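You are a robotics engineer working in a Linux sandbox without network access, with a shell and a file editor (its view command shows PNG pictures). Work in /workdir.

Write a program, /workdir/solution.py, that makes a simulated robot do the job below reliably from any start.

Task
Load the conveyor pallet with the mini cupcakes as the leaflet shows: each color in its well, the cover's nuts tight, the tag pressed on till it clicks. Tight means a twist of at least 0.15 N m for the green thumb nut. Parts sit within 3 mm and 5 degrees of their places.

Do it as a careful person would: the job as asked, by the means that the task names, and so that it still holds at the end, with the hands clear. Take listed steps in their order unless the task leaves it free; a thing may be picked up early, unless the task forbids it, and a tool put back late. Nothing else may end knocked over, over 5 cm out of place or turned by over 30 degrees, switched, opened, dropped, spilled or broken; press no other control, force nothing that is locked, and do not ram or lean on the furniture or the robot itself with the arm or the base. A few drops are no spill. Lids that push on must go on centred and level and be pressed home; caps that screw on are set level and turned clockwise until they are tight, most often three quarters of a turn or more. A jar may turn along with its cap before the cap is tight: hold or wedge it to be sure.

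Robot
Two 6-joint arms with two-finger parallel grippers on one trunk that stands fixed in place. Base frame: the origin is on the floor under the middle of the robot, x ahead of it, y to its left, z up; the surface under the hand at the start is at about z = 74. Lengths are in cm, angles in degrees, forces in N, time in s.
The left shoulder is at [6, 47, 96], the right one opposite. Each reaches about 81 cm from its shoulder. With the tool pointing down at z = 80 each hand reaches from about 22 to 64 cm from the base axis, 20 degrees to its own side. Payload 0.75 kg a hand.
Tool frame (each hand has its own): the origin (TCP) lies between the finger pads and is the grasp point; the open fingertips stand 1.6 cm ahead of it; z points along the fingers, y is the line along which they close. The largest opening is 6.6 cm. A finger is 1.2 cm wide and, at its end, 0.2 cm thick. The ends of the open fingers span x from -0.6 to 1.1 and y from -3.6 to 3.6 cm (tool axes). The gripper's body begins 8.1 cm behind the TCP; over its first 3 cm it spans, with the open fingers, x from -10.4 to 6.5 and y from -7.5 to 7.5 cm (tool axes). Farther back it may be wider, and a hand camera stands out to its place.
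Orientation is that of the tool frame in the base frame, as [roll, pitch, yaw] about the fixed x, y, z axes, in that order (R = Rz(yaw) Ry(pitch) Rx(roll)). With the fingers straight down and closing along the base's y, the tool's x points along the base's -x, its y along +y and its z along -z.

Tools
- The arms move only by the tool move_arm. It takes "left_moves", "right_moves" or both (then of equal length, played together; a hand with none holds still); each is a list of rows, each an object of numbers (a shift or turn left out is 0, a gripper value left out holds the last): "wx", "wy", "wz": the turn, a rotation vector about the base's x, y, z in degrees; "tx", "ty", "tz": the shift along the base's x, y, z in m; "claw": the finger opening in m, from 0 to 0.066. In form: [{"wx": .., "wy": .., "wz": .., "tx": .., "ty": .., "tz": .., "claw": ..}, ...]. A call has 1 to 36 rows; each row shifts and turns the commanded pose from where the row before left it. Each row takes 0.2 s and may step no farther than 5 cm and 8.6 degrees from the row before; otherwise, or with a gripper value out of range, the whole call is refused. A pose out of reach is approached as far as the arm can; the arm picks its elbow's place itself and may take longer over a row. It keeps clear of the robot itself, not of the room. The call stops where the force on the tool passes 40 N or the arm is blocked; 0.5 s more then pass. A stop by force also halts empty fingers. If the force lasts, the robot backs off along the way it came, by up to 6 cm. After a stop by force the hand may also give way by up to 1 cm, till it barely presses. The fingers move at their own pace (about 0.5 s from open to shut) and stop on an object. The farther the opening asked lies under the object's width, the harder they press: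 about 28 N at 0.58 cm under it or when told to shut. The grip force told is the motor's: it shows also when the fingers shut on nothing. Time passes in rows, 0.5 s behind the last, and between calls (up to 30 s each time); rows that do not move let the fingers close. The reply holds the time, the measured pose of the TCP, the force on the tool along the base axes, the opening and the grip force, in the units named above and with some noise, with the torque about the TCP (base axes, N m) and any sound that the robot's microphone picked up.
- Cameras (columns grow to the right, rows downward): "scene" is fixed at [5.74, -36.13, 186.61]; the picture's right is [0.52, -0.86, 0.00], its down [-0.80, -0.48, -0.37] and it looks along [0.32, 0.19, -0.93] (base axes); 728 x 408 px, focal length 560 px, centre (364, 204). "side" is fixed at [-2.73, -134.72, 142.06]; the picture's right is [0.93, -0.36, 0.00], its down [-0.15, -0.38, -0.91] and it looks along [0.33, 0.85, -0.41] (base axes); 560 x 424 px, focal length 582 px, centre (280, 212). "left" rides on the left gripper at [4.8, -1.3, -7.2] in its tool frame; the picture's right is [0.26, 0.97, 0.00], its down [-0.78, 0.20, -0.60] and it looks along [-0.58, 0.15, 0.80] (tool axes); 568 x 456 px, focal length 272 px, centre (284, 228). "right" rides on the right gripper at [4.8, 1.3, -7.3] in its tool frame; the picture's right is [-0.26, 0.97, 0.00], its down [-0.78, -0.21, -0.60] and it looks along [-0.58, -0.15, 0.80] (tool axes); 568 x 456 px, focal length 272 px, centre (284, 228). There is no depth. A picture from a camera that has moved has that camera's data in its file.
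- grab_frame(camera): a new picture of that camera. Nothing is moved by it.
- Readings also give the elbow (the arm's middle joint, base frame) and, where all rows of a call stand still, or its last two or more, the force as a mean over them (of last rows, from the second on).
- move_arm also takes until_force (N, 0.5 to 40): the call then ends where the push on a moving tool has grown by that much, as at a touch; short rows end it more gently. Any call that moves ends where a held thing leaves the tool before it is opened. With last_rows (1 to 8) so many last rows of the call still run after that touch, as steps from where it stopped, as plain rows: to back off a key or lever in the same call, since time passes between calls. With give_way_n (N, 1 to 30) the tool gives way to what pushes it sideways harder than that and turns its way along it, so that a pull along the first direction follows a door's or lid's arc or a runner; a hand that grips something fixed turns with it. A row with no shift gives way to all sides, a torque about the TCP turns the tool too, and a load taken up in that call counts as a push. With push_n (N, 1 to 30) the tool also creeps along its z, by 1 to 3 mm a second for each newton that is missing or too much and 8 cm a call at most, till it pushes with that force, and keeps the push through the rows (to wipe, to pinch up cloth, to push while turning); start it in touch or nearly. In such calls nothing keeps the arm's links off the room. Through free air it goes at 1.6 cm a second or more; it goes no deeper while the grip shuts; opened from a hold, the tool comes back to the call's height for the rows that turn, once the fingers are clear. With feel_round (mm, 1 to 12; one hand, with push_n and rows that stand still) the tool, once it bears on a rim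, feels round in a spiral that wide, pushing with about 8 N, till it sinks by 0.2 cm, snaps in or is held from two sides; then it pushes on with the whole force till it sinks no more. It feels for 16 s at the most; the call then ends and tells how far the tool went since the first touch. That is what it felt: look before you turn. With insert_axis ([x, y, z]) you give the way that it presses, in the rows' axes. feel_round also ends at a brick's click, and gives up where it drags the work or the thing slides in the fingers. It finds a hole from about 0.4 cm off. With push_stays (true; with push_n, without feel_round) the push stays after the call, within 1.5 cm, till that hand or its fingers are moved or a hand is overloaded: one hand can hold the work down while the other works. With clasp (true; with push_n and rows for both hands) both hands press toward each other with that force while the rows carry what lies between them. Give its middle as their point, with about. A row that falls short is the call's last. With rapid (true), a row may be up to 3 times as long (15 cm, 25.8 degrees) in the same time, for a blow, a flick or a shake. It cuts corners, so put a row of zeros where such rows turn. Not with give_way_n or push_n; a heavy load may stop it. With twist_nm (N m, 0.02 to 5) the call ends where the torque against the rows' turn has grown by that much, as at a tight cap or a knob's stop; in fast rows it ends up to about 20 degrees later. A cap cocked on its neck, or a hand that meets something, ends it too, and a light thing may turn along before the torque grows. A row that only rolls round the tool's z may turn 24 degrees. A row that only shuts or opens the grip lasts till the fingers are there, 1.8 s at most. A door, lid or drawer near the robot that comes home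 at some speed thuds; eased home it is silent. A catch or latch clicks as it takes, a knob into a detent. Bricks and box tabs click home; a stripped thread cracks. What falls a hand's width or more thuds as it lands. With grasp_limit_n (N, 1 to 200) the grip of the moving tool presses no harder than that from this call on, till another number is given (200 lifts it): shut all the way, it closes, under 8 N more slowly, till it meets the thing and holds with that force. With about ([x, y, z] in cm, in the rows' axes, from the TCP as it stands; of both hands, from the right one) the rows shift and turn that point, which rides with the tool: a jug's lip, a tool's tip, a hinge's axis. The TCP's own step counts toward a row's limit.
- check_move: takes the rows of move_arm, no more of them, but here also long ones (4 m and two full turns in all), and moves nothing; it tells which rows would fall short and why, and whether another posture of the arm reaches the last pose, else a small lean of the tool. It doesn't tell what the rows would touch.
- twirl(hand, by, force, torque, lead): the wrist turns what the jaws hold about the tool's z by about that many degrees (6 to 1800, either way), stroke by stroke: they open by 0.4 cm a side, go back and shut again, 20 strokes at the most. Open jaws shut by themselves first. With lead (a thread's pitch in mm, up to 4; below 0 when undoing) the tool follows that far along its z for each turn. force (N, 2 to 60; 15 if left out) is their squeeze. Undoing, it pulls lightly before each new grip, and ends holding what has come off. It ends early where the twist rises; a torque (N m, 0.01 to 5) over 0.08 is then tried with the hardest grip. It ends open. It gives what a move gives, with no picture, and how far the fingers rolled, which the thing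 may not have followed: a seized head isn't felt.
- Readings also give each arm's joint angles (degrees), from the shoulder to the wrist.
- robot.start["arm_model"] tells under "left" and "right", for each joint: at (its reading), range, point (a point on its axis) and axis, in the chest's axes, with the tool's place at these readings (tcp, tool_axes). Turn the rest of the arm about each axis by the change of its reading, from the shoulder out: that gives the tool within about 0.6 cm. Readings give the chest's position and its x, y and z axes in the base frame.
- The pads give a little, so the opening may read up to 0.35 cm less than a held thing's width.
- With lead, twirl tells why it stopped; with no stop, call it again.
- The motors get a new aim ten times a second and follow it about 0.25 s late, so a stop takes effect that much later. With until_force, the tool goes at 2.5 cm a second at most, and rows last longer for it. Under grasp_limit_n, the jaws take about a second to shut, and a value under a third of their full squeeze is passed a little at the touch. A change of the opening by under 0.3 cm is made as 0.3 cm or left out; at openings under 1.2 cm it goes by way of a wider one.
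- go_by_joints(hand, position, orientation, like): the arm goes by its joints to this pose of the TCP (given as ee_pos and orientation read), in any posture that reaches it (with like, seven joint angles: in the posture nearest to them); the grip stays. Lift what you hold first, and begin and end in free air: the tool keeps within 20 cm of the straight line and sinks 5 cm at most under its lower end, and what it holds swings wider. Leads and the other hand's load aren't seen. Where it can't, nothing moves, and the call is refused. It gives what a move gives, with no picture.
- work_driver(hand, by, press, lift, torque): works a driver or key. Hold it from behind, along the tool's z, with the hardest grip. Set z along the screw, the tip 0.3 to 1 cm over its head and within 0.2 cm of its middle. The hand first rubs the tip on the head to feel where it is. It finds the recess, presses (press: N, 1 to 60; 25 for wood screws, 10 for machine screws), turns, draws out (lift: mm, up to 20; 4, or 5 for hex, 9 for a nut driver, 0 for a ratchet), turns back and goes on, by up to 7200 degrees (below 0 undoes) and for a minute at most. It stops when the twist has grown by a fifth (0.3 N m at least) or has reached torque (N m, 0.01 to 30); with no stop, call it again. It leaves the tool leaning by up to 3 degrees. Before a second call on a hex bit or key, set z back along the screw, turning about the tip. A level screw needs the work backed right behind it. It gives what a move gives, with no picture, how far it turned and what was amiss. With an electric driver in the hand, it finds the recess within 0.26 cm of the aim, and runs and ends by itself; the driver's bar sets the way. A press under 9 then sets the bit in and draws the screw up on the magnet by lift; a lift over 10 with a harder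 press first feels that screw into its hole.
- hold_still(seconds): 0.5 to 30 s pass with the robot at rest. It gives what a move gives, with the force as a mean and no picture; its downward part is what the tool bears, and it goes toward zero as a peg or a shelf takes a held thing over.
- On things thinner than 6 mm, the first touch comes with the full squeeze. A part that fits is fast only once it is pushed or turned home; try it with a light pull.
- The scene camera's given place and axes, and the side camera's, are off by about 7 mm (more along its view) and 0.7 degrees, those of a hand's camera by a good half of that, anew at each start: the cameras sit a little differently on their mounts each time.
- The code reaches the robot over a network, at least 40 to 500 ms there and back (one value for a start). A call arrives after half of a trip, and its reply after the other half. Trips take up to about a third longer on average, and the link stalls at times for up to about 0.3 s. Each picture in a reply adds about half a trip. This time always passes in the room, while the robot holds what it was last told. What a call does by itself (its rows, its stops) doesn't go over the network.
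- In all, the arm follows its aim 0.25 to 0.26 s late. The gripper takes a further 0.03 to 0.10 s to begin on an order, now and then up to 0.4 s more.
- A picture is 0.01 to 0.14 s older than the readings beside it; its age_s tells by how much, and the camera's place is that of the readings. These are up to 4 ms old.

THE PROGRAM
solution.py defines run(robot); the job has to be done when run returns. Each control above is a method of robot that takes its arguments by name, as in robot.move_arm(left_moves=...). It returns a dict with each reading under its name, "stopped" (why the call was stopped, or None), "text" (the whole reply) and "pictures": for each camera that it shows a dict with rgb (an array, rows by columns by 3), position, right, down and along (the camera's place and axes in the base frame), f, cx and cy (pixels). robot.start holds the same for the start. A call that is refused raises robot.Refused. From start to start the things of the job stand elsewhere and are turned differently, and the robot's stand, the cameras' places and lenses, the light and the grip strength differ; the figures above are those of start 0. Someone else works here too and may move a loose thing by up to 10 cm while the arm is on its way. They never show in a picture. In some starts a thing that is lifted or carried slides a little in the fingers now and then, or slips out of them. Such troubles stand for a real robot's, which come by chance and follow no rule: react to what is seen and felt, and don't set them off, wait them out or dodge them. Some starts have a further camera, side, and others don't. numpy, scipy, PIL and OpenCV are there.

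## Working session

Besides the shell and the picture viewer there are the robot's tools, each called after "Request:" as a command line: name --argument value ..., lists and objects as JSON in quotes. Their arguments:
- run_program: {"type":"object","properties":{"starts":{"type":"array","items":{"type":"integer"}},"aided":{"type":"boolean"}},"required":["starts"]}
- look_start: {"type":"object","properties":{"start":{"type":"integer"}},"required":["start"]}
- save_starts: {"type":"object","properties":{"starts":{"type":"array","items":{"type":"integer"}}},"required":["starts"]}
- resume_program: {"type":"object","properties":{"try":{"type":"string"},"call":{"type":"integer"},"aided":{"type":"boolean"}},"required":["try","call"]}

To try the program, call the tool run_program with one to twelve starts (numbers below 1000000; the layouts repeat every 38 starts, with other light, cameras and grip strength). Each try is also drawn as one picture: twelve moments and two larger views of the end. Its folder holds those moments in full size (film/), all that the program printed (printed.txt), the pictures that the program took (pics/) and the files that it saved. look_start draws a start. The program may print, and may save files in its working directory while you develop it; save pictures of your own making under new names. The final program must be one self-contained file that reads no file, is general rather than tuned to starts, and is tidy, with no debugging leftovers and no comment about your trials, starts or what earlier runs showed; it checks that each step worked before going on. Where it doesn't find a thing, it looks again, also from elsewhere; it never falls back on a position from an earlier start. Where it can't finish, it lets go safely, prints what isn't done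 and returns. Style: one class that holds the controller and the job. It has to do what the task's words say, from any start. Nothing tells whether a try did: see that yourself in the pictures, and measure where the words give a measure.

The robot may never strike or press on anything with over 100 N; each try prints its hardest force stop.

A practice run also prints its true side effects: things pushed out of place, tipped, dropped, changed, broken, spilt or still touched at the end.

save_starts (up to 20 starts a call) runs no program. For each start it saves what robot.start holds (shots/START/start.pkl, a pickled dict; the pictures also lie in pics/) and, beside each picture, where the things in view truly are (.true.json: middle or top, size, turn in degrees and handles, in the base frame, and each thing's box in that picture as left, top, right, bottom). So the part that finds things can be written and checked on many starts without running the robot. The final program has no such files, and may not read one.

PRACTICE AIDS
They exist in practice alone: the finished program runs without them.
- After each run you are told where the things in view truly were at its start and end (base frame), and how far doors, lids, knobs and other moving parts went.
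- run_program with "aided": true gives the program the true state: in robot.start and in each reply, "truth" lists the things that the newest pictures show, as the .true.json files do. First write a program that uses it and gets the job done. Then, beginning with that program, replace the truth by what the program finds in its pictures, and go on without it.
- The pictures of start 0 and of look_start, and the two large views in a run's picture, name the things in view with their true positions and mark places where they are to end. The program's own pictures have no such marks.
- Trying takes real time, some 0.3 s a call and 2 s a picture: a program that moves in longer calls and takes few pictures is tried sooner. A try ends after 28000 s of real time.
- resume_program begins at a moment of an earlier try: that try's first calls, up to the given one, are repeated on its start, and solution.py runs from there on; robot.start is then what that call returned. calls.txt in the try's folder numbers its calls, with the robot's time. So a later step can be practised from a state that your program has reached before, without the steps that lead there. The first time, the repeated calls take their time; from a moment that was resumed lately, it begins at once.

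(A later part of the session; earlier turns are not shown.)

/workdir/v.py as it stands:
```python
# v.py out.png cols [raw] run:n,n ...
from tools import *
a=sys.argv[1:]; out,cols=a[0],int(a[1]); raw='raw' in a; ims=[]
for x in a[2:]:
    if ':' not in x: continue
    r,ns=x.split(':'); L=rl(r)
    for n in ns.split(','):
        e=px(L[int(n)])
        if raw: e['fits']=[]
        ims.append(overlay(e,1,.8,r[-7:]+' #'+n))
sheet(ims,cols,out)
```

```bash
cd /workdir && grep -n "BAD" runs/027_start*/log.txt | sed 's/runs.027_//; s/.log.txt//' | cut -c1-190
```

```text
start0:115:   #31 ear_height right pallet BAD p0.30 l70 s0 true [43.6, -5.5, 75.9] tilt 0 off [-0.13  0.06 -0.  ]
start0:120:   #33 ear_height right pallet BAD true [43.6, -5.5, 75.9] tilt 0 off [-0.18 -0.05  0.  ]
start0:127:   #35 ear_height right pallet BAD true [43.6, -5.5, 75.9] tilt 0 off [-0.19 -0.06  0.  ]
start0:132:   #37 ear_height right pallet BAD true [43.6, -5.5, 75.9] tilt 0 off [-0.19 -0.06  0.  ]
start0:137:   #39 ear_height right pallet BAD true [43.6, -5.5, 75.9] tilt 0 off [-0.2  -0.07  0.  ]
start0:359:   #100 ear_height left nest BAD p0.45 l359 s2 true [43.6, -5.5, 77.8] tilt 0 off [-0.29 -0.03 -0.07] rel [ 0.03 -0.05  1.92] tl 0.1
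start0:365:   #102 ear_height left nest BAD p0.46 l355 s3 true [43.6, -5.5, 77.8] tilt 0 off [-0.29 -0.04 -0.07] rel [ 0.03 -0.05  1.92] tl 0.1
start1:135:   #37 watch right nest BAD p0.45 l1086 s50 true [37.1, -53.8, 77.0] tilt 1 off [-0.38 -0.07  1.74] rel [ 0.29 -0.01  2.85] tl 0.1
start1:142:   #38 withdraw right nest BAD p0.46 l1085 s50 true [36.9, -53.8, 75.9] tilt 0 off [-0.31 -0.07  1.8 ] rel [ 0.29 -0.01  2.85] tl 0.1
start1:174:   #44 ear_height right pallet BAD true [38.6, -7.0, 75.9] tilt 0 off [-0.35  0.   -0.  ]
start1:179:   #46 ear_height right pallet BAD true [38.6, -7.0, 75.9] tilt 0 off [-0.26 -0.02  0.  ]
start1:187:   #48 ear_height right pallet BAD true [38.6, -7.0, 75.9] tilt 0 off [-0.25 -0.03  0.  ]
start1:192:   #50 ear_height right pallet BAD true [38.6, -7.0, 75.9] tilt 0 off [-0.24 -0.03  0.  ]
start1:197:   #52 ear_height right pallet BAD true [38.6, -7.0, 75.9] tilt 0 off [-0.22 -0.03  0.  ]
start1:412:   #113 ear_height left nest BAD p0.22 l553 s1 true [38.5, -7.0, 77.8] tilt 0 off [-0.13  0.04 -0.09] rel [-0.02 -0.05  1.91] tl 0.3
start1:418:   #115 ear_height left nest BAD p0.20 l542 s1 true [38.5, -7.0, 77.8] tilt 0 off [-0.13  0.04 -0.09] rel [-0.02 -0.05  1.91] tl 0.3
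start10:112:   #31 ear_height right pallet BAD true [45.2, -6.6, 75.9] tilt 0 off [-0.14  0.85 -0.  ]
start10:117:   #33 ear_height right pallet BAD true [45.2, -6.6, 75.9] tilt 0 off [-0.11  0.76  0.  ]
start10:125:   #35 ear_height right pallet BAD true [45.2, -6.6, 75.9] tilt 0 off [-0.09  0.74  0.  ]
start10:130:   #37 ear_height right pallet BAD true [45.2, -6.6, 75.9] tilt 0 off [-0.08  0.74  0.  ]
start10:135:   #39 ear_height right pallet BAD true [45.2, -6.6, 75.9] tilt 0 off [-0.06  0.75  0.  ]
start10:192:   #54 watch right white cupcake BAD true [48.5, -6.5, 82.6] tilt 0 off [-0.02  0.65 -0.07] rel [ 0.28 -0.07  3.39] tl 0.2
start10:194:   #55 watch right pallet BAD true [45.2, -6.6, 75.9] tilt 0 off [-0.12  0.72  0.  ]
start10:274:   #76 reach_for right white cupcake BAD p0.54 l308 s0 true [23.5, 7.1, 76.7] tilt 0 off [-0.08  0.53  0.  ]
start10:297:   #80 reach_for right white cupcake BAD p0.60 l324 s0 true [23.5, 7.1, 76.7] tilt 0 off [-0.07  0.51  0.  ]
start10:320:   #84 reach_for right white cupcake BAD p0.60 l334 s0 true [23.5, 7.1, 76.7] tilt 0 off [-0.05  0.51  0.  ]
start11:54:   #12 reach_for left brown cupcake BAD p0.00 l241 s0 true [32.8, 10.1, 76.7] tilt 0 off [ 4.32 -6.59  0.  ]
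start11:183:   #47 ear_height right pallet BAD p0.20 l82 s0 true [40.2, 2.3, 75.9] tilt 0 off [-0.09  0.34  0.  ]
start11:188:   #49 ear_height right pallet BAD true [40.2, 2.3, 75.9] tilt 0 off [0.01 0.33 0.  ]
start11:193:   #51 ear_height right pallet BAD true [40.2, 2.3, 75.9] tilt 0 off [0.02 0.33 0.  ]
start11:198:   #53 ear_height right pallet BAD true [40.2, 2.3, 75.9] tilt 0 off [0.03 0.33 0.  ]
start11:206:   #55 ear_height right pallet BAD true [40.2, 2.3, 75.9] tilt 0 off [0.05 0.34 0.  ]
start11:211:   #57 ear_height right pallet BAD true [40.2, 2.3, 75.9] tilt 0 off [0.05 0.35 0.  ]
start11:216:   #59 ear_height right pallet BAD true [40.2, 2.3, 75.9] tilt 0 off [0.06 0.35 0.  ]
start11:334:   #90 watch left white cupcake BAD true [36.5, 9.1, 83.0] tilt 0 off [ 0.07  0.23 -0.15] rel [0.08 0.02 3.26] tl 0.3
start11:430:   #116 ear_height left nest BAD p0.57 l460 s3 true [40.1, 2.3, 77.8] tilt 0 off [-0.02  0.39 -0.08] rel [ 0.04 -0.08  1.91] tl 0.1
start11:439:   #118 ear_height left nest BAD p0.56 l422 s2 true [40.1, 2.3, 77.8] tilt 0 off [-0.04  0.39 -0.08] rel [ 0.04 -0.08  1.91] tl 0.1
start11:445:   #120 ear_height left nest BAD p0.35 l401 s3 true [40.1, 2.3, 77.8] tilt 0 off [-0.04  0.39 -0.08] rel [ 0.04 -0.09  1.91] tl 0.1
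start11:451:   #122 ear_height left nest BAD p0.18 l395 s3 true [40.1, 2.3, 77.8] tilt 0 off [-0.04  0.38 -0.08] rel [ 0.04 -0.08  1.91] tl 0.1
start12:160:   #45 ear_height right pallet BAD true [43.6, -3.7, 75.9] tilt 0 off [-0.01  0.46 -0.  ]
start12:165:   #47 ear_height right pallet BAD true [43.6, -3.7, 75.9] tilt 0 off [0.06 0.38 0.  ]
start12:173:   #49 ear_height right pallet BAD true [43.6, -3.7, 75.9] tilt 0 off [0.09 0.38 0.  ]
start12:178:   #51 ear_height right pallet BAD true [43.6, -3.7, 75.9] tilt 0 off [0.1  0.38 0.  ]
start12:183:   #53 ear_height right pallet BAD true [43.6, -3.7, 75.9] tilt 0 off [0.11 0.38 0.  ]
start12:398:   #114 ear_height left nest BAD p0.10 l605 s3 true [43.5, -3.6, 77.8] tilt 0 off [ 0.25  0.56 -0.07] rel [-0.   -0.07  1.93] tl 0.3
start12:407:   #116 ear_height left nest BAD p0.40 l581 s4 true [43.5, -3.6, 77.8] tilt 0 off [ 0.1   0.43 -0.07] rel [-0.01 -0.07  1.93] tl 0.3
start12:413:   #118 ear_height left nest BAD p0.01 l538 s0 true [43.5, -3.6, 77.8] tilt 0 off [ 0.12  0.98 -0.07] rel [-0.01 -0.06  1.92] tl 0.3
start12:419:   #120 ear_height left nest BAD p0.35 l592 s1 true [43.5, -3.6, 77.8] tilt 0 off [ 0.1   0.44 -0.07] rel [-0.01 -0.06  1.92] tl 0.3
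start2:95:   #24 ear_height right pallet BAD true [46.6, -2.1, 75.9] tilt 0 off [ 0.18 -0.04 -0.  ]
start2:100:   #26 ear_height right pallet BAD true [46.6, -2.1, 75.9] tilt 0 off [ 0.13 -0.2   0.  ]
start2:108:   #28 ear_height right pallet BAD true [46.6, -2.1, 75.9] tilt 0 off [ 0.13 -0.23  0.  ]
start2:113:   #30 ear_height right pallet BAD true [46.6, -2.1, 75.9] tilt 0 off [ 0.13 -0.24  0.  ]
start2:118:   #32 ear_height right pallet BAD true [46.6, -2.1, 75.9] tilt 0 off [ 0.13 -0.25  0.  ]
start2:341:   #93 ear_height left nest BAD p0.50 l385 s1 true [46.6, -2.1, 77.8] tilt 0 off [-0.03 -0.04 -0.08] rel [-0.01  0.04  1.92] tl 0.1
start2:347:   #95 ear_height left nest BAD p0.52 l423 s2 true [46.6, -2.1, 77.8] tilt 0 off [-0.02 -0.04 -0.08] rel [-0.01  0.04  1.92] tl 0.1
start2:464:   #120 reach_for left green nut BAD p0.00 l190 s0 true [62.2, 28.5, 74.8] tilt 0 off [ 0.54 -8.85  0.  ]
start24:92:   #24 ear_height right pallet BAD p0.40 l163 s0 true [45.4, -4.5, 75.9] tilt 0 off [-0.16  0.54 -0.  ]
start24:97:   #26 ear_height right pallet BAD true [45.4, -4.5, 75.9] tilt 0 off [-0.07  0.42 -0.  ]
start24:105:   #28 ear_height right pallet BAD true [45.4, -4.5, 75.9] tilt 0 off [-0.08  0.41  0.  ]
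start24:110:   #30 ear_height right pallet BAD true [45.4, -4.5, 75.9] tilt 0 off [-0.09  0.41  0.  ]
start24:115:   #32 ear_height right pallet BAD true [45.4, -4.5, 75.9] tilt 0 off [-0.04  0.42  0.  ]
start24:170:   #47 watch right white cupcake BAD true [49.2, -4.7, 82.7] tilt 1 off [-0.11  0.52  0.06] rel [0.54 0.09 3.35] tl 0.2
start24:217:   #60 reach_for left white cupcake BAD p0.00 l309 s0 true [25.2, 12.3, 76.7] tilt 0 off [5.32 5.29 0.  ]
start4:167:   #45 ear_height right pallet BAD true [39.3, -0.5, 75.9] tilt 0 off [ 0.6   0.06 -0.  ]
start4:172:   #47 ear_height right pallet BAD true [39.3, -0.5, 75.9] tilt 0 off [ 0.68 -0.   -0.  ]
start4:180:   #49 ear_height right pallet BAD true [39.3, -0.5, 75.9] tilt 0 off [ 0.68 -0.01 -0.  ]
start4:185:   #51 ear_height right pallet BAD true [39.3, -0.5, 75.9] tilt 0 off [ 0.69 -0.   -0.  ]
start4:190:   #53 ear_height right pallet BAD true [39.3, -0.5, 75.9] tilt 0 off [ 0.71 -0.    0.  ]
start4:215:   #61 watch right pallet BAD true [39.3, -0.5, 75.9] tilt 0 off [0.71 0.01 0.  ]
start4:414:   #114 ear_height left nest BAD p0.19 l418 s0 true [39.4, -0.6, 77.8] tilt 0 off [ 0.55  0.13 -0.07] rel [0.02 0.08 1.92] tl 0.5
start4:420:   #116 ear_height left nest BAD p0.17 l386 s0 true [39.4, -0.6, 77.8] tilt 0 off [ 0.55  0.13 -0.07] rel [0.02 0.08 1.92] tl 0.5
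start5:107:   #30 watch right pink cupcake BAD p0.25 l183 s0 true [24.9, -41.0, 79.3] tilt 2 off [-0.43 -0.49  0.48] rel [0.83 0.14 3.37] tl 0.2
start5:217:   #58 ear_height right pallet BAD true [42.4, -6.9, 75.9] tilt 0 off [-0.1  -0.57  0.  ]
start5:222:   #60 ear_height right pallet BAD true [42.4, -6.9, 75.9] tilt 0 off [-0.07 -0.63  0.  ]
start5:230:   #62 ear_height right pallet BAD true [42.4, -6.9, 75.9] tilt 0 off [-0.08 -0.64  0.  ]
start5:235:   #64 ear_height right pallet BAD true [42.4, -6.9, 75.9] tilt 0 off [-0.08 -0.63  0.  ]
start5:240:   #66 ear_height right pallet BAD true [42.4, -6.9, 75.9] tilt 0 off [-0.08 -0.64  0.  ]
start5:383:   #104 watch right brown cupcake BAD p0.41 l178 s1 true [24.3, 1.3, 79.5] tilt 0 off [-0.17 -0.47  0.  ] rel [0.85 0.2  3.34] tl 0.5
start5:390:   #105 withdraw right brown cupcake BAD p0.45 l182 s0 true [24.4, 1.4, 79.0] tilt 0 off [-0.23 -0.51 -0.06] rel [0.85 0.2  3.34] tl 0.1
start5:413:   #110 watch right brown cupcake BAD p0.59 l186 s0 true [24.4, 1.7, 79.4] tilt 0 off [-0.08 -0.4   0.03] rel [0.89 0.09 3.38] tl 0.1
start5:420:   #111 withdraw right brown cupcake BAD p0.57 l186 s0 true [24.3, 1.6, 79.0] tilt 0 off [-0.13 -0.39 -0.03] rel [0.89 0.09 3.38] tl 0.2
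start5:446:   #116 watch right brown cupcake BAD p0.57 l179 s3 true [24.3, 1.6, 79.5] tilt 1 off [-0.09 -0.39 -0.04] rel [0.88 0.   3.3 ] tl 0.3
start5:453:   #117 withdraw right brown cupcake BAD p0.56 l182 s1 true [24.4, 1.9, 78.8] tilt 0 off [-0.08 -0.4   0.01] rel [0.88 0.   3.3 ] tl 0.1
start6:137:   #38 ear_height right pallet BAD true [44.3, -3.9, 75.9] tilt 0 off [0.48 0.65 0.  ]
start6:142:   #40 ear_height right pallet BAD true [44.3, -3.9, 75.9] tilt 0 off [0.46 0.63 0.  ]
start6:150:   #42 ear_height right pallet BAD true [44.3, -3.9, 75.9] tilt 0 off [0.47 0.64 0.  ]
start6:155:   #44 ear_height right pallet BAD true [44.3, -3.9, 75.9] tilt 0 off [0.47 0.64 0.  ]
start6:160:   #46 ear_height right pallet BAD true [44.3, -3.9, 75.9] tilt 0 off [0.47 0.65 0.  ]
start6:377:   #105 ear_height left nest BAD p0.57 l311 s0 true [44.3, -3.9, 77.8] tilt 0 off [ 0.38  0.74 -0.06] rel [-0.04 -0.01  1.93] tl 0.3
start6:462:   #125 ear_height left nest BAD p0.25 l268 s3 true [44.3, -3.9, 77.8] tilt 0 off [ 0.39  0.72 -0.06] rel [-0.03 -0.01  1.93] tl 0.2
start6:468:   #127 ear_height left nest BAD p0.36 l268 s0 true [44.3, -3.9, 77.8] tilt 0 off [ 0.39  0.72 -0.06] rel [-0.03 -0.01  1.93] tl 0.2
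start8:136:   #38 ear_height right pallet BAD true [45.2, -3.6, 75.9] tilt 0 off [-0.58  0.08 -0.  ]
start8:141:   #40 ear_height right pallet BAD true [45.2, -3.6, 75.9] tilt 0 off [-0.61  0.05  0.  ]
start8:149:   #42 ear_height right pallet BAD true [45.2, -3.6, 75.9] tilt 0 off [-0.61  0.05  0.  ]
start8:154:   #44 ear_height right pallet BAD true [45.2, -3.6, 75.9] tilt 0 off [-0.6   0.08  0.  ]
start8:162:   #46 ear_height right pallet BAD true [45.2, -3.6, 75.9] tilt 0 off [-0.6   0.07  0.  ]
start8:167:   #48 ear_height right pallet BAD true [45.2, -3.6, 75.9] tilt 0 off [-0.59  0.08  0.  ]
start8:175:   #50 ear_height right pallet BAD true [45.2, -3.6, 75.9] tilt 0 off [-0.6   0.07  0.  ]
start8:180:   #52 ear_height right pallet BAD true [45.2, -3.6, 75.9] tilt 0 off [-0.6   0.08  0.  ]
start8:224:   #60 ear_height right pallet BAD p0.24 l70 s0 true [45.2, -3.6, 75.9] tilt 0 off [-0.62  0.08  0.  ]
start8:229:   #62 ear_height right pallet BAD true [45.2, -3.6, 75.9] tilt 0 off [-0.63  0.07  0.  ]
start8:237:   #64 ear_height right pallet BAD true [45.2, -3.6, 75.9] tilt 0 off [-0.63  0.07  0.  ]
start8:242:   #66 ear_height right pallet BAD true [45.2, -3.6, 75.9] tilt 0 off [-0.63  0.07  0.  ]
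start8:247:   #68 ear_height right pallet BAD true [45.2, -3.6, 75.9] tilt 0 off [-0.64  0.07  0.  ]
start8:458:   #126 ear_height right pallet BAD p0.95 l419 s32 true [45.2, -3.6, 75.9] tilt 0 off [-0.62  0.14  0.01]
start8:459:   #126 ear_height right nest BAD p0.40 l778 s5 true [45.1, -3.6, 77.8] tilt 0 off [-0.57  0.14 -0.09] rel [ 0.01 -0.04  1.9 ] tl 0.3
start8:466:   #127 ear_height left nest BAD p0.58 l270 s7 true [45.1, -3.6, 77.8] tilt 0 off [-0.56  0.13 -0.09] rel [ 0.01 -0.04  1.9 ] tl 0.3
start8:472:   #129 ear_height left nest BAD p0.48 l284 s8 true [45.1, -3.6, 77.8] tilt 0 off [-0.56  0.34 -0.09] rel [ 0.01 -0.05  1.9 ] tl 0.3
start8:478:   #131 ear_height left nest BAD p0.49 l282 s7 true [45.1, -3.6, 77.8] tilt 0 off [-0.57  0.31 -0.09] rel [ 0.01 -0.04  1.9 ] tl 0.2
start9:162:   #45 ear_height right pallet BAD p0.33 l65 s0 true [41.1, -4.9, 75.9] tilt 0 off [-0.35  0.2  -0.  ]
start9:167:   #47 ear_height right pallet BAD true [41.1, -4.9, 75.9] tilt 0 off [-0.29  0.15  0.  ]
start9:175:   #49 ear_height right pallet BAD true [41.1, -4.9, 75.9] tilt 0 off [-0.29  0.15  0.  ]
start9:180:   #51 ear_height right pallet BAD true [41.1, -4.9, 75.9] tilt 0 off [-0.29  0.15  0.  ]
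start9:185:   #53 ear_height right pallet BAD true [41.1, -4.9, 75.9] tilt 0 off [-0.1   0.24  0.  ]
start9:390:   #111 ear_height right nest BAD p0.58 l612 s12 true [41.2, -4.9, 77.8] tilt 0 off [-0.28  0.19 -0.09] rel [0.03 0.17 1.91] tl 0.5
start9:403:   #114 ear_height left nest BAD p0.27 l410 s4 true [41.2, -4.9, 77.8] tilt 0 off [-0.19  0.22 -0.09] rel [-0.06  0.13  1.91] tl 0.4
start9:409:   #116 ear_height left nest BAD p0.52 l403 s9 true [41.2, -4.9, 77.8] tilt 0 off [-0.31  0.27 -0.09] rel [-0.06  0.13  1.91] tl 0.4
start9:687:   #177 reach_for right orange tag BAD p0.00 l180 s0 true [43.4, -37.1, 74.9] tilt 0 off [-2.15  7.17 -0.  ]
```

```bash
cd /workdir && python3 v.py v/a.png 3 027_start10:76,84 027_start5:104,110,30 027_start1:37
```

```text
(no output)
```

View /workdir/v/a.png

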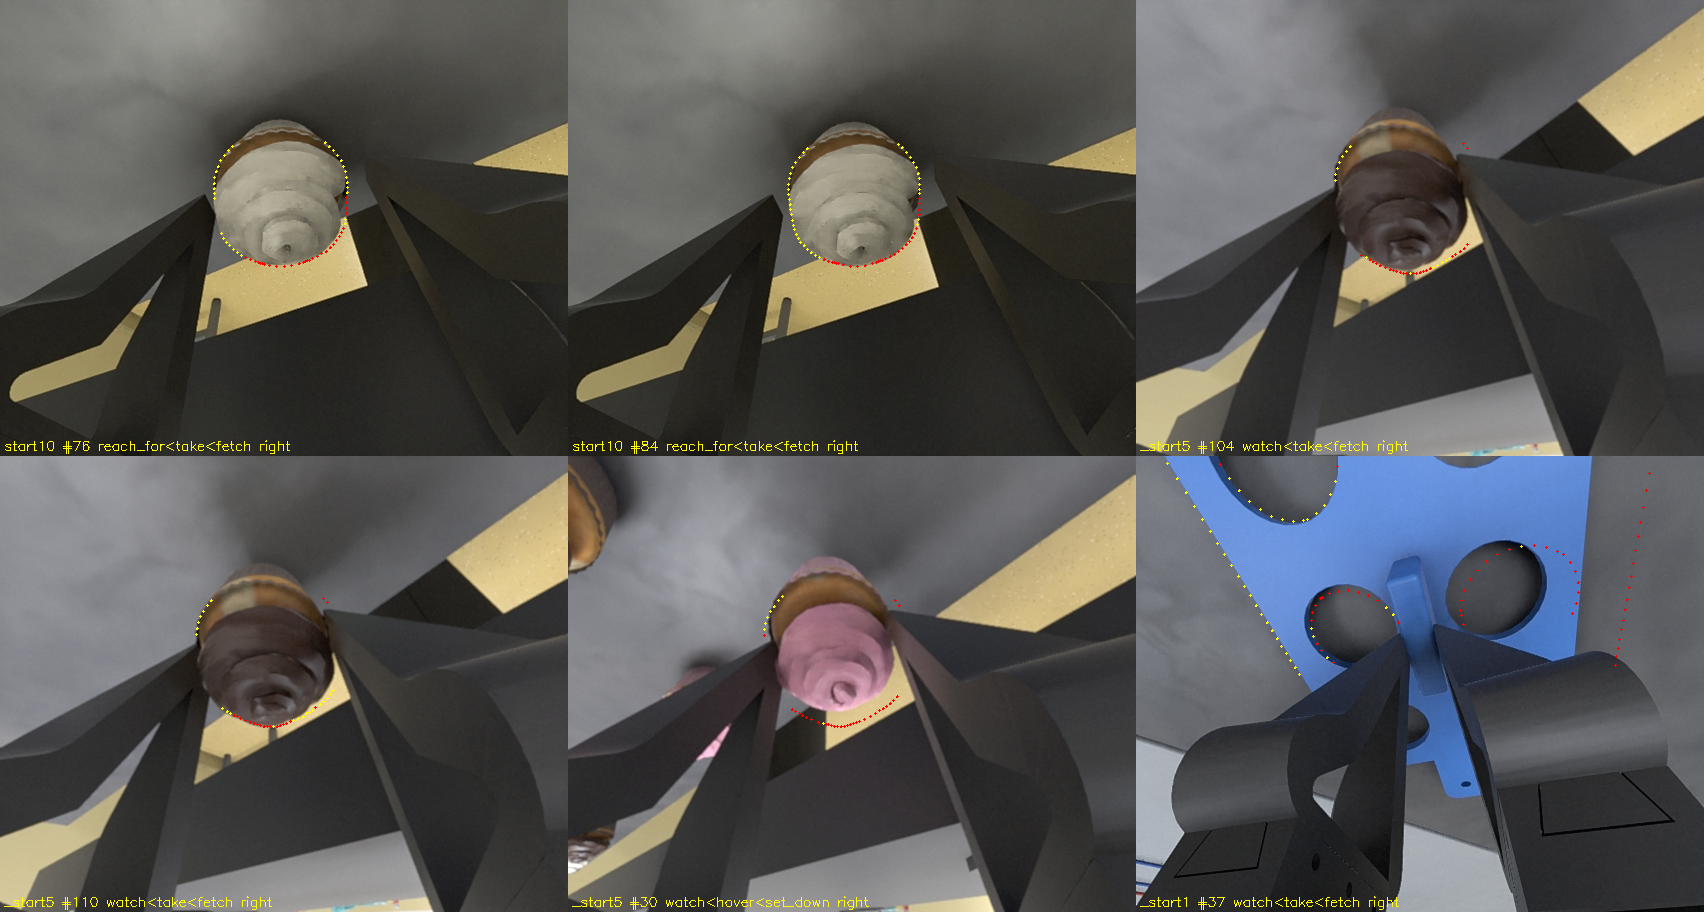

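```bash
cd /workdir && awk '/^t15[6-9]|^t16[01]/,/^t1618/' runs/027_start9/log.txt | grep -v "settle<\|push [3-7]" | sed -n '8,34p' | cut -c1-165; echo; grep -B16 "doesn't get to its place" runs/027_start6/log.txt | head -17 | cut -c1-175
```

```text
t172 reach_for<take<put_aside left [30.69 12.75 81.78] err [ 0.08  0.08 -0.05] [ 0.2 -0.   0. ] F [-0.9, -0.3, -1.2] w 5.8 
   #27 reach_for left white cupcake ok p1.00 l313 s0 true [30.8, 12.9, 76.7] tilt 0 off [-0.26  0.11  0.  ]
t176 reach_for<take<put_aside left [30.69 12.75 77.28] err [-0.03 -0.06 -0.12] [-0.1 -0.1 -0.1] F [1.3, -0.9, -0.5] w 5.8 
   #28 reach_for left white cupcake ok p0.98 l335 s1 true [30.8, 12.9, 76.7] tilt 0 off [-0.28  0.15  0.  ]
GRIP left cupcake 3.96 2.9
t187 take<put_aside<clear_up left [30.79 12.73 80.32] err [ 0.04 -0.03  0.14] [-0.1 -0.1 -0. ] F [-0.5, 0.3, -2.1] w 3.96 
   #29 watch left white cupcake ok p0.84 l177 s1 true [30.9, 12.9, 79.6] tilt 0 off [-0.37  0.09 -0.05] rel [ 0.31 -0.08  3.32] tl 0.4
t190 travel<hover<set_down left [32.1  20.37 80.33] err [-0.21  0.06  0.02] [-0.   0.1 -0.1] F [0.8, -1.4, -2.1] w 3.96 
   #30 watch left white cupcake ok p0.84 l176 s0 true [32.3, 20.4, 79.7] tilt 0 off [-0.23  0.07 -0.03] rel [ 0.29 -0.07  3.34] tl 0.1
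t192 hover<set_down<put_aside left [32.07 20.38 79.04] err [-0.16  0.12 -0.02] [ 0.1  0.2 -0.1] F [-0.5, -0.2, -0.2] w 3.96 
   #31 watch left white cupcake ok p0.84 l176 s0 true [32.3, 20.3, 78.4] tilt 0 off [-0.27  0.1   0.01] rel [ 0.27 -0.07  3.36] tl 0.3
t201 lower<set_down<put_aside left [32.06 20.38 77.36] err [ 0.13 -0.07 -0.03] [-0.1 -0.2  0.2] F [-0.7, 0.3, 0.6] w 3.96 
t204 rise<set_down<put_aside left [31.95 20.41 82.39] err [ 0.17 -0.07  0.1 ] [-0.1 -0.3  0. ] F [0.4, -1.5, -1.0] w 5.76 
   #32 set_down left white cupcake ok p1.00 l301 s0 true [32.0, 20.5, 76.7] tilt 0 off [-0.19  0.15  0.  ]
== slide t204 [-9.  3.  0.] 
t212 travel<park<slide left [  1.   19.5 100. ] err [ 0.12 -0.24  0.14] [-0.5  0.2  0.2] F [-1.4, 0.7, -1.8] w 5.76 
t220 travel<reach_for<slide left [49.92  6.51 87.31] err [-0.24 -0.06 -0.39] [0.1 0.2 0.1] F [-11.6, 9.9, -2.7] w 2.46 
   #33 reach_for left pallet ok p0.99 l752 s1 true [49.7, -7.8, 75.9] tilt 0 off [-0.29  0.11  0.  ]
t223 reach_for<slide<make_room left [50.2   6.18 82.84] err [-0.1   0.05 -0.42] [0.1 0.2 0.1] F [-5.0, 5.2, -0.1] w 2.46 
   #34 reach_for left pallet ok p1.00 l724 s2 true [49.7, -7.8, 75.9] tilt 0 off [-0.32  0.16  0.  ]
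t226 reach_for<slide<make_room left [50.47  5.87 78.37] err [-0.17  0.1   0.15] [ 0.1  0.1 -0. ] F [-3.4, 3.0, -1.5] w 2.46 
   #35 reach_for left pallet ok p0.89 l706 s2 true [49.7, -7.8, 75.9] tilt 0 off [-0.33  0.17  0.  ]
t240 travel<reach_for<slide right [ 48.64 -21.11  87.27] err [ 0.09  0.13 -0.18] [-0.1 -0.1  0. ] F [-1.6, -1.1, -0.2] w 2.4 
   #36 reach_for right pallet ok p1.00 l529 s0 true [49.7, -7.8, 75.9] tilt 0 off [-0.33  0.16  0.  ]
t243 reach_for<slide<make_room right [ 48.63 -21.11  82.77] err [-0.04  0.04 -0.09] [0.  0.3 0.1] F [0.1, 0.6, -1.1] w 2.4 
   #37 reach_for right pallet ok p1.00 l498 s1 true [49.7, -7.8, 75.9] tilt 0 off [-0.34  0.16  0.  ]
t246 reach_for<slide<make_room right [ 48.62 -21.11  78.27] err [-0.09 -0.03 -0.05] [0.1 0.1 0. ] F [3.0, 2.0, -0.1] w 2.4 

t577 settle<fit_plate<fill left [44.68 -3.4  86.45] err [ 0.   -0.04 -0.04] [0.1 0.2 0. ] F [-1.0, 0.2, -1.2] w 3.04 
   #109 ear_height left pallet ok p0.98 l197 s1 true [44.3, -3.9, 75.9] tilt 0 off [0.4  0.69 0.  ]
   #109 ear_height left nest ok p0.61 l322 s0 true [44.3, -3.9, 77.8] tilt 0 off [ 0.39  0.72 -0.06] rel [-0.03 -0.02  1.93] tl 0.2
   #110 ear_height right pallet ok p0.98 l474 s0 true [44.3, -3.9, 75.9] tilt 0 off [0.4  0.69 0.  ]
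   #110 ear_height right nest ok p0.83 l800 s0 true [44.3, -3.9, 77.8] tilt 0 off [ 0.39  0.72 -0.06] rel [-0.03 -0.01  1.93] tl 0.2
   #110 ear_height right cover ok p0.88 l496 s2 true [44.2, -3.9, 82.1] tilt 1 off [ 0.48  0.69 -0.  ] rel [2.14 0.05 8.02] tl 0.3
t585 fit_plate<fill<attempt left [44.68 -3.4  85.34] err [-0.22 -0.15 -0.27] [ 0.2  0.1 -0.4] F [0.3, 0.3, -0.4] w 3.04 
   #111 ear_height left pallet ok p0.93 l170 s1 true [44.3, -3.9, 75.9] tilt 0 off [0.4  0.69 0.  ]
   #111 ear_height left nest ok p0.74 l346 s4 true [44.3, -3.9, 77.8] tilt 0 off [ 0.38  0.72 -0.06] rel [-0.03 -0.02  1.93] tl 0.2
   #112 ear_height right pallet ok p0.99 l474 s0 true [44.3, -3.9, 75.9] tilt 0 off [0.4  0.69 0.  ]
   #112 ear_height right nest ok p0.79 l795 s0 true [44.3, -3.9, 77.8] tilt 0 off [ 0.38  0.72 -0.06] rel [-0.03 -0.02  1.93] tl 0.2
   #112 ear_height right cover ok p0.85 l502 s2 true [44.6, -3.9, 81.2] tilt 3 off [ 0.4   0.76 -0.02] rel [1.84 0.03 8.12] tl 3.3
t589 settle<fit_plate<fill left [44.16 -2.8  86.47] err [-0.15 -0.16 -0.11] [0.2 0.4 0.1] F [1.4, -0.7, -1.7] w 3.04 
t591 settle<fit_plate<fill left [44.16 -2.8  86.47] err [-0.14 -0.06 -0.31] [-0.   0.2  0.2] F [-10.5, 13.6, -2.4] w 3.04 
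t592 settle<fit_plate<fill left [44.16 -2.8  86.47] err [0.24 0.11 0.65] [-0.3 -0.   0.8] F [-1.0, 0.6, -3.5] w 3.04 
t594 settle<fit_plate<fill left [44.16 -2.8  86.47] err [0.02 0.09 0.59] [ 0.1 -0.1 -0.1] F [12.2, -16.2, -2.1] w 3.04 
== FAILED fit_plate RuntimeError("the left hand doesn't get to its place")
```

```bash
cd /workdir && sed -n '135,186p' runs/027_start8/log.txt | grep -v "BAD\|left pallet" | sed 's/<fill<attempt//; s/ear_height //' | cut -c1-150; for n in 0 1 2 4 5 6 8 9 10 11 12 24; do echo -n "$n: "; grep "== fit_plate\|^t[0-9]* fit_plate<fill" runs/027_start$n/log.txt | awk '/==/{printf " %s:",$4;next}{printf "."}'; echo -n "  "; done
```

```text
t238 travel<aim_camera<fit_plate left [40.98 15.16 87.74] err [-0.17 -0.18  0.1 ] [-0.   0.1 -0.7] F [1.2, -0.7, 0.6] w 6.55 
   #38 right nest ok p0.82 l1140 s1 true [45.2, -3.7, 81.7] tilt 0 off [-0.69 -0.02  0.12] rel [0.3  0.01 2.85] tl 0.4
   #39 left nest ok p0.89 l1082 s3 true [45.2, -3.7, 81.8] tilt 0 off [-0.65 -0.06 -0.07] rel [0.3  0.   2.85] tl 0.3
t241 fit_plate right [44.63 -3.24 81.55] err [ 0.03  0.13 -0.05] [ 0.1  0.  -0.2] F [-4.7, -6.3, -1.5] w 1.13 
   #40 right nest ok p0.85 l1140 s0 true [45.2, -3.7, 80.6] tilt 0 off [-0.64  0.02 -0.04] rel [0.3  0.   2.83] tl 0.0
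   #41 left nest ok p0.90 l1209 s3 true [45.2, -3.7, 80.6] tilt 0 off [-0.64 -0.02 -0.07] rel [0.3  0.   2.83] tl 0.2
t244 settle<fit_plate<fill right [44.63 -3.23 80.98] err [-0.12 -0.02 -0.67] [-0.2  0.4 -0.3] F [-11.2, -14.7, -0.3] w 1.13 
t246 settle<fit_plate<fill right [44.63 -3.23 80.98] err [-0.05 -0.   -0.25] [ 0.1 -0.1 -0.2] F [-10.4, -10.6, -1.2] w 1.13 
t247 settle<fit_plate<fill right [44.63 -3.23 80.98] err [0.02 0.03 0.28] [ 0.  -0.2  0.2] F [-3.5, -3.4, -2.6] w 1.13 
t249 settle<fit_plate<fill right [44.63 -3.23 80.98] err [-0.12 -0.19 -0.12] [-0.4  0.2  0.2] F [-0.4, -0.2, -2.4] w 1.13 
   #42 right nest ok p0.90 l1140 s0 true [45.3, -3.4, 80.1] tilt 1 off [-0.58  0.04 -0.02] rel [ 0.3  -0.    2.83] tl 0.6
   #43 left nest ok p0.89 l1255 s7 true [45.3, -3.4, 80.2] tilt 1 off [-0.6   0.   -0.12] rel [0.31 0.   2.82] tl 0.4
t256 fit_plate right [44.64 -3.2  79.86] err [-0.14 -0.25 -0.81] [-0.6  0.5 -0.1] F [-0.6, -0.9, 0.9] w 1.13 
   #44 right nest ok p0.87 l1130 s3 true [45.4, -3.2, 79.6] tilt 0 off [-0.63 -0.05  0.05] rel [ 0.33 -0.    2.82] tl 0.3
   #45 left nest ok p0.89 l1301 s9 true [45.4, -3.2, 79.6] tilt 0 off [-0.62 -0.05 -0.01] rel [ 0.33 -0.    2.84] tl 0.3
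t259 settle<fit_plate<fill right [44.62 -3.23 80.99] err [ 0.17 -0.01  0.27] [ 0.2 -0.3 -0.1] F [-5.0, -6.5, -3.6] w 1.13 
t261 settle<fit_plate<fill right [44.62 -3.23 80.99] err [ 0.06 -0.14  0.15] [-0.1 -0.  -0.1] F [6.5, 8.3, -3.3] w 1.13 
t262 settle<fit_plate<fill right [44.62 -3.23 80.99] err [ 0.16 -0.04 -0.04] [ 0.  -0.3 -0. ] F [-3.1, -3.5, -3.4] w 1.13 
t264 settle<fit_plate<fill right [44.62 -3.23 80.99] err [-0.05 -0.01  0.18] [-0.   0.3  0. ] F [11.0, 12.0, -3.3] w 1.13 
   #46 right nest ok p0.85 l1113 s0 true [45.3, -3.5, 79.8] tilt 0 off [-0.64 -0.03 -0.02] rel [ 0.34 -0.01  2.83] tl 0.1
   #47 left nest ok p0.89 l1271 s3 true [45.2, -3.5, 79.8] tilt 0 off [-0.57 -0.06 -0.07] rel [ 0.34 -0.    2.83] tl 0.1
t271 fit_plate right [44.63 -3.22 79.88] err [-0.17 -0.14 -0.7 ] [-0.5  0.3  0. ] F [-7.6, -6.8, -1.2] w 1.13 
   #48 right nest ok p0.83 l1117 s2 true [45.5, -3.3, 79.6] tilt 0 off [-0.7  -0.08 -0.05] rel [ 0.37 -0.02  2.82] tl 0.3
   #49 left nest ok p0.90 l1291 s9 true [45.5, -3.3, 79.6] tilt 0 off [-0.66 -0.06 -0.06] rel [ 0.37 -0.02  2.83] tl 0.2
t274 settle<fit_plate<fill right [44.6  -3.24 80.99] err [-0.04  0.09  0.04] [0.1 0.1 0.2] F [2.5, 1.3, -3.4] w 1.13 
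t275 settle<fit_plate<fill right [44.6  -3.24 80.99] err [-0.12 -0.08 -0.4 ] [-0.1  0.1  0.1] F [-0.2, -0.5, -0.5] w 1.13 
t277 settle<fit_plate<fill right [44.6  -3.24 80.99] err [-0.13 -0.09 -0.05] [-0.3  0.3  0.1] F [8.2, 10.0, -2.0] w 1.13 
t278 settle<fit_plate<fill right [44.6  -3.24 80.99] err [ 0.08  0.11 -0.01] [ 0.3 -0.3  0.1] F [-7.5, -8.0, -2.6] w 1.13 
   #50 right nest ok p0.83 l1118 s0 true [45.2, -3.5, 80.0] tilt 1 off [-0.68 -0.15 -0.02] rel [ 0.37 -0.01  2.82] tl 0.5
   #51 left nest ok p0.90 l1252 s3 true [45.2, -3.5, 80.1] tilt 1 off [-0.63 -0.13 -0.12] rel [ 0.37 -0.01  2.82] tl 0.4
t286 fit_plate right [44.61 -3.24 79.87] err [-0.15 -0.25 -0.72] [-0.6  0.5 -0.1] F [9.4, 9.7, 4.5] w 1.14 
   #52 right nest ok p0.84 l1118 s3 true [45.3, -3.2, 79.6] tilt 0 off [-0.53 -0.08 -0.03] rel [ 0.4  -0.02  2.82] tl 0.4
   #53 left nest ok p0.88 l1300 s4 true [45.3, -3.2, 79.6] tilt 0 off [-0.54 -0.07 -0.06] rel [ 0.4  -0.02  2.83] tl 0.3
== FAILED fit_plate RuntimeError("the nest doesn't go over the studs")
== MISHAP the nest doesn't go over the studs
== WITHDRAW
0:  nest:.. cover:..  1:  nest: nest:.. cover:..  2:  nest:.. cover:..  4:  nest:.. cover:..  5:  nest:..  6:  nest:.. cover:... cover:..  8:  nest:.... nest:.. cover:..  9:  nest:.. cover:..  10:  nest:..  11:  nest:... cover:..  12:  nest:.. cover:...  24:  nest:.. cover:..  
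```

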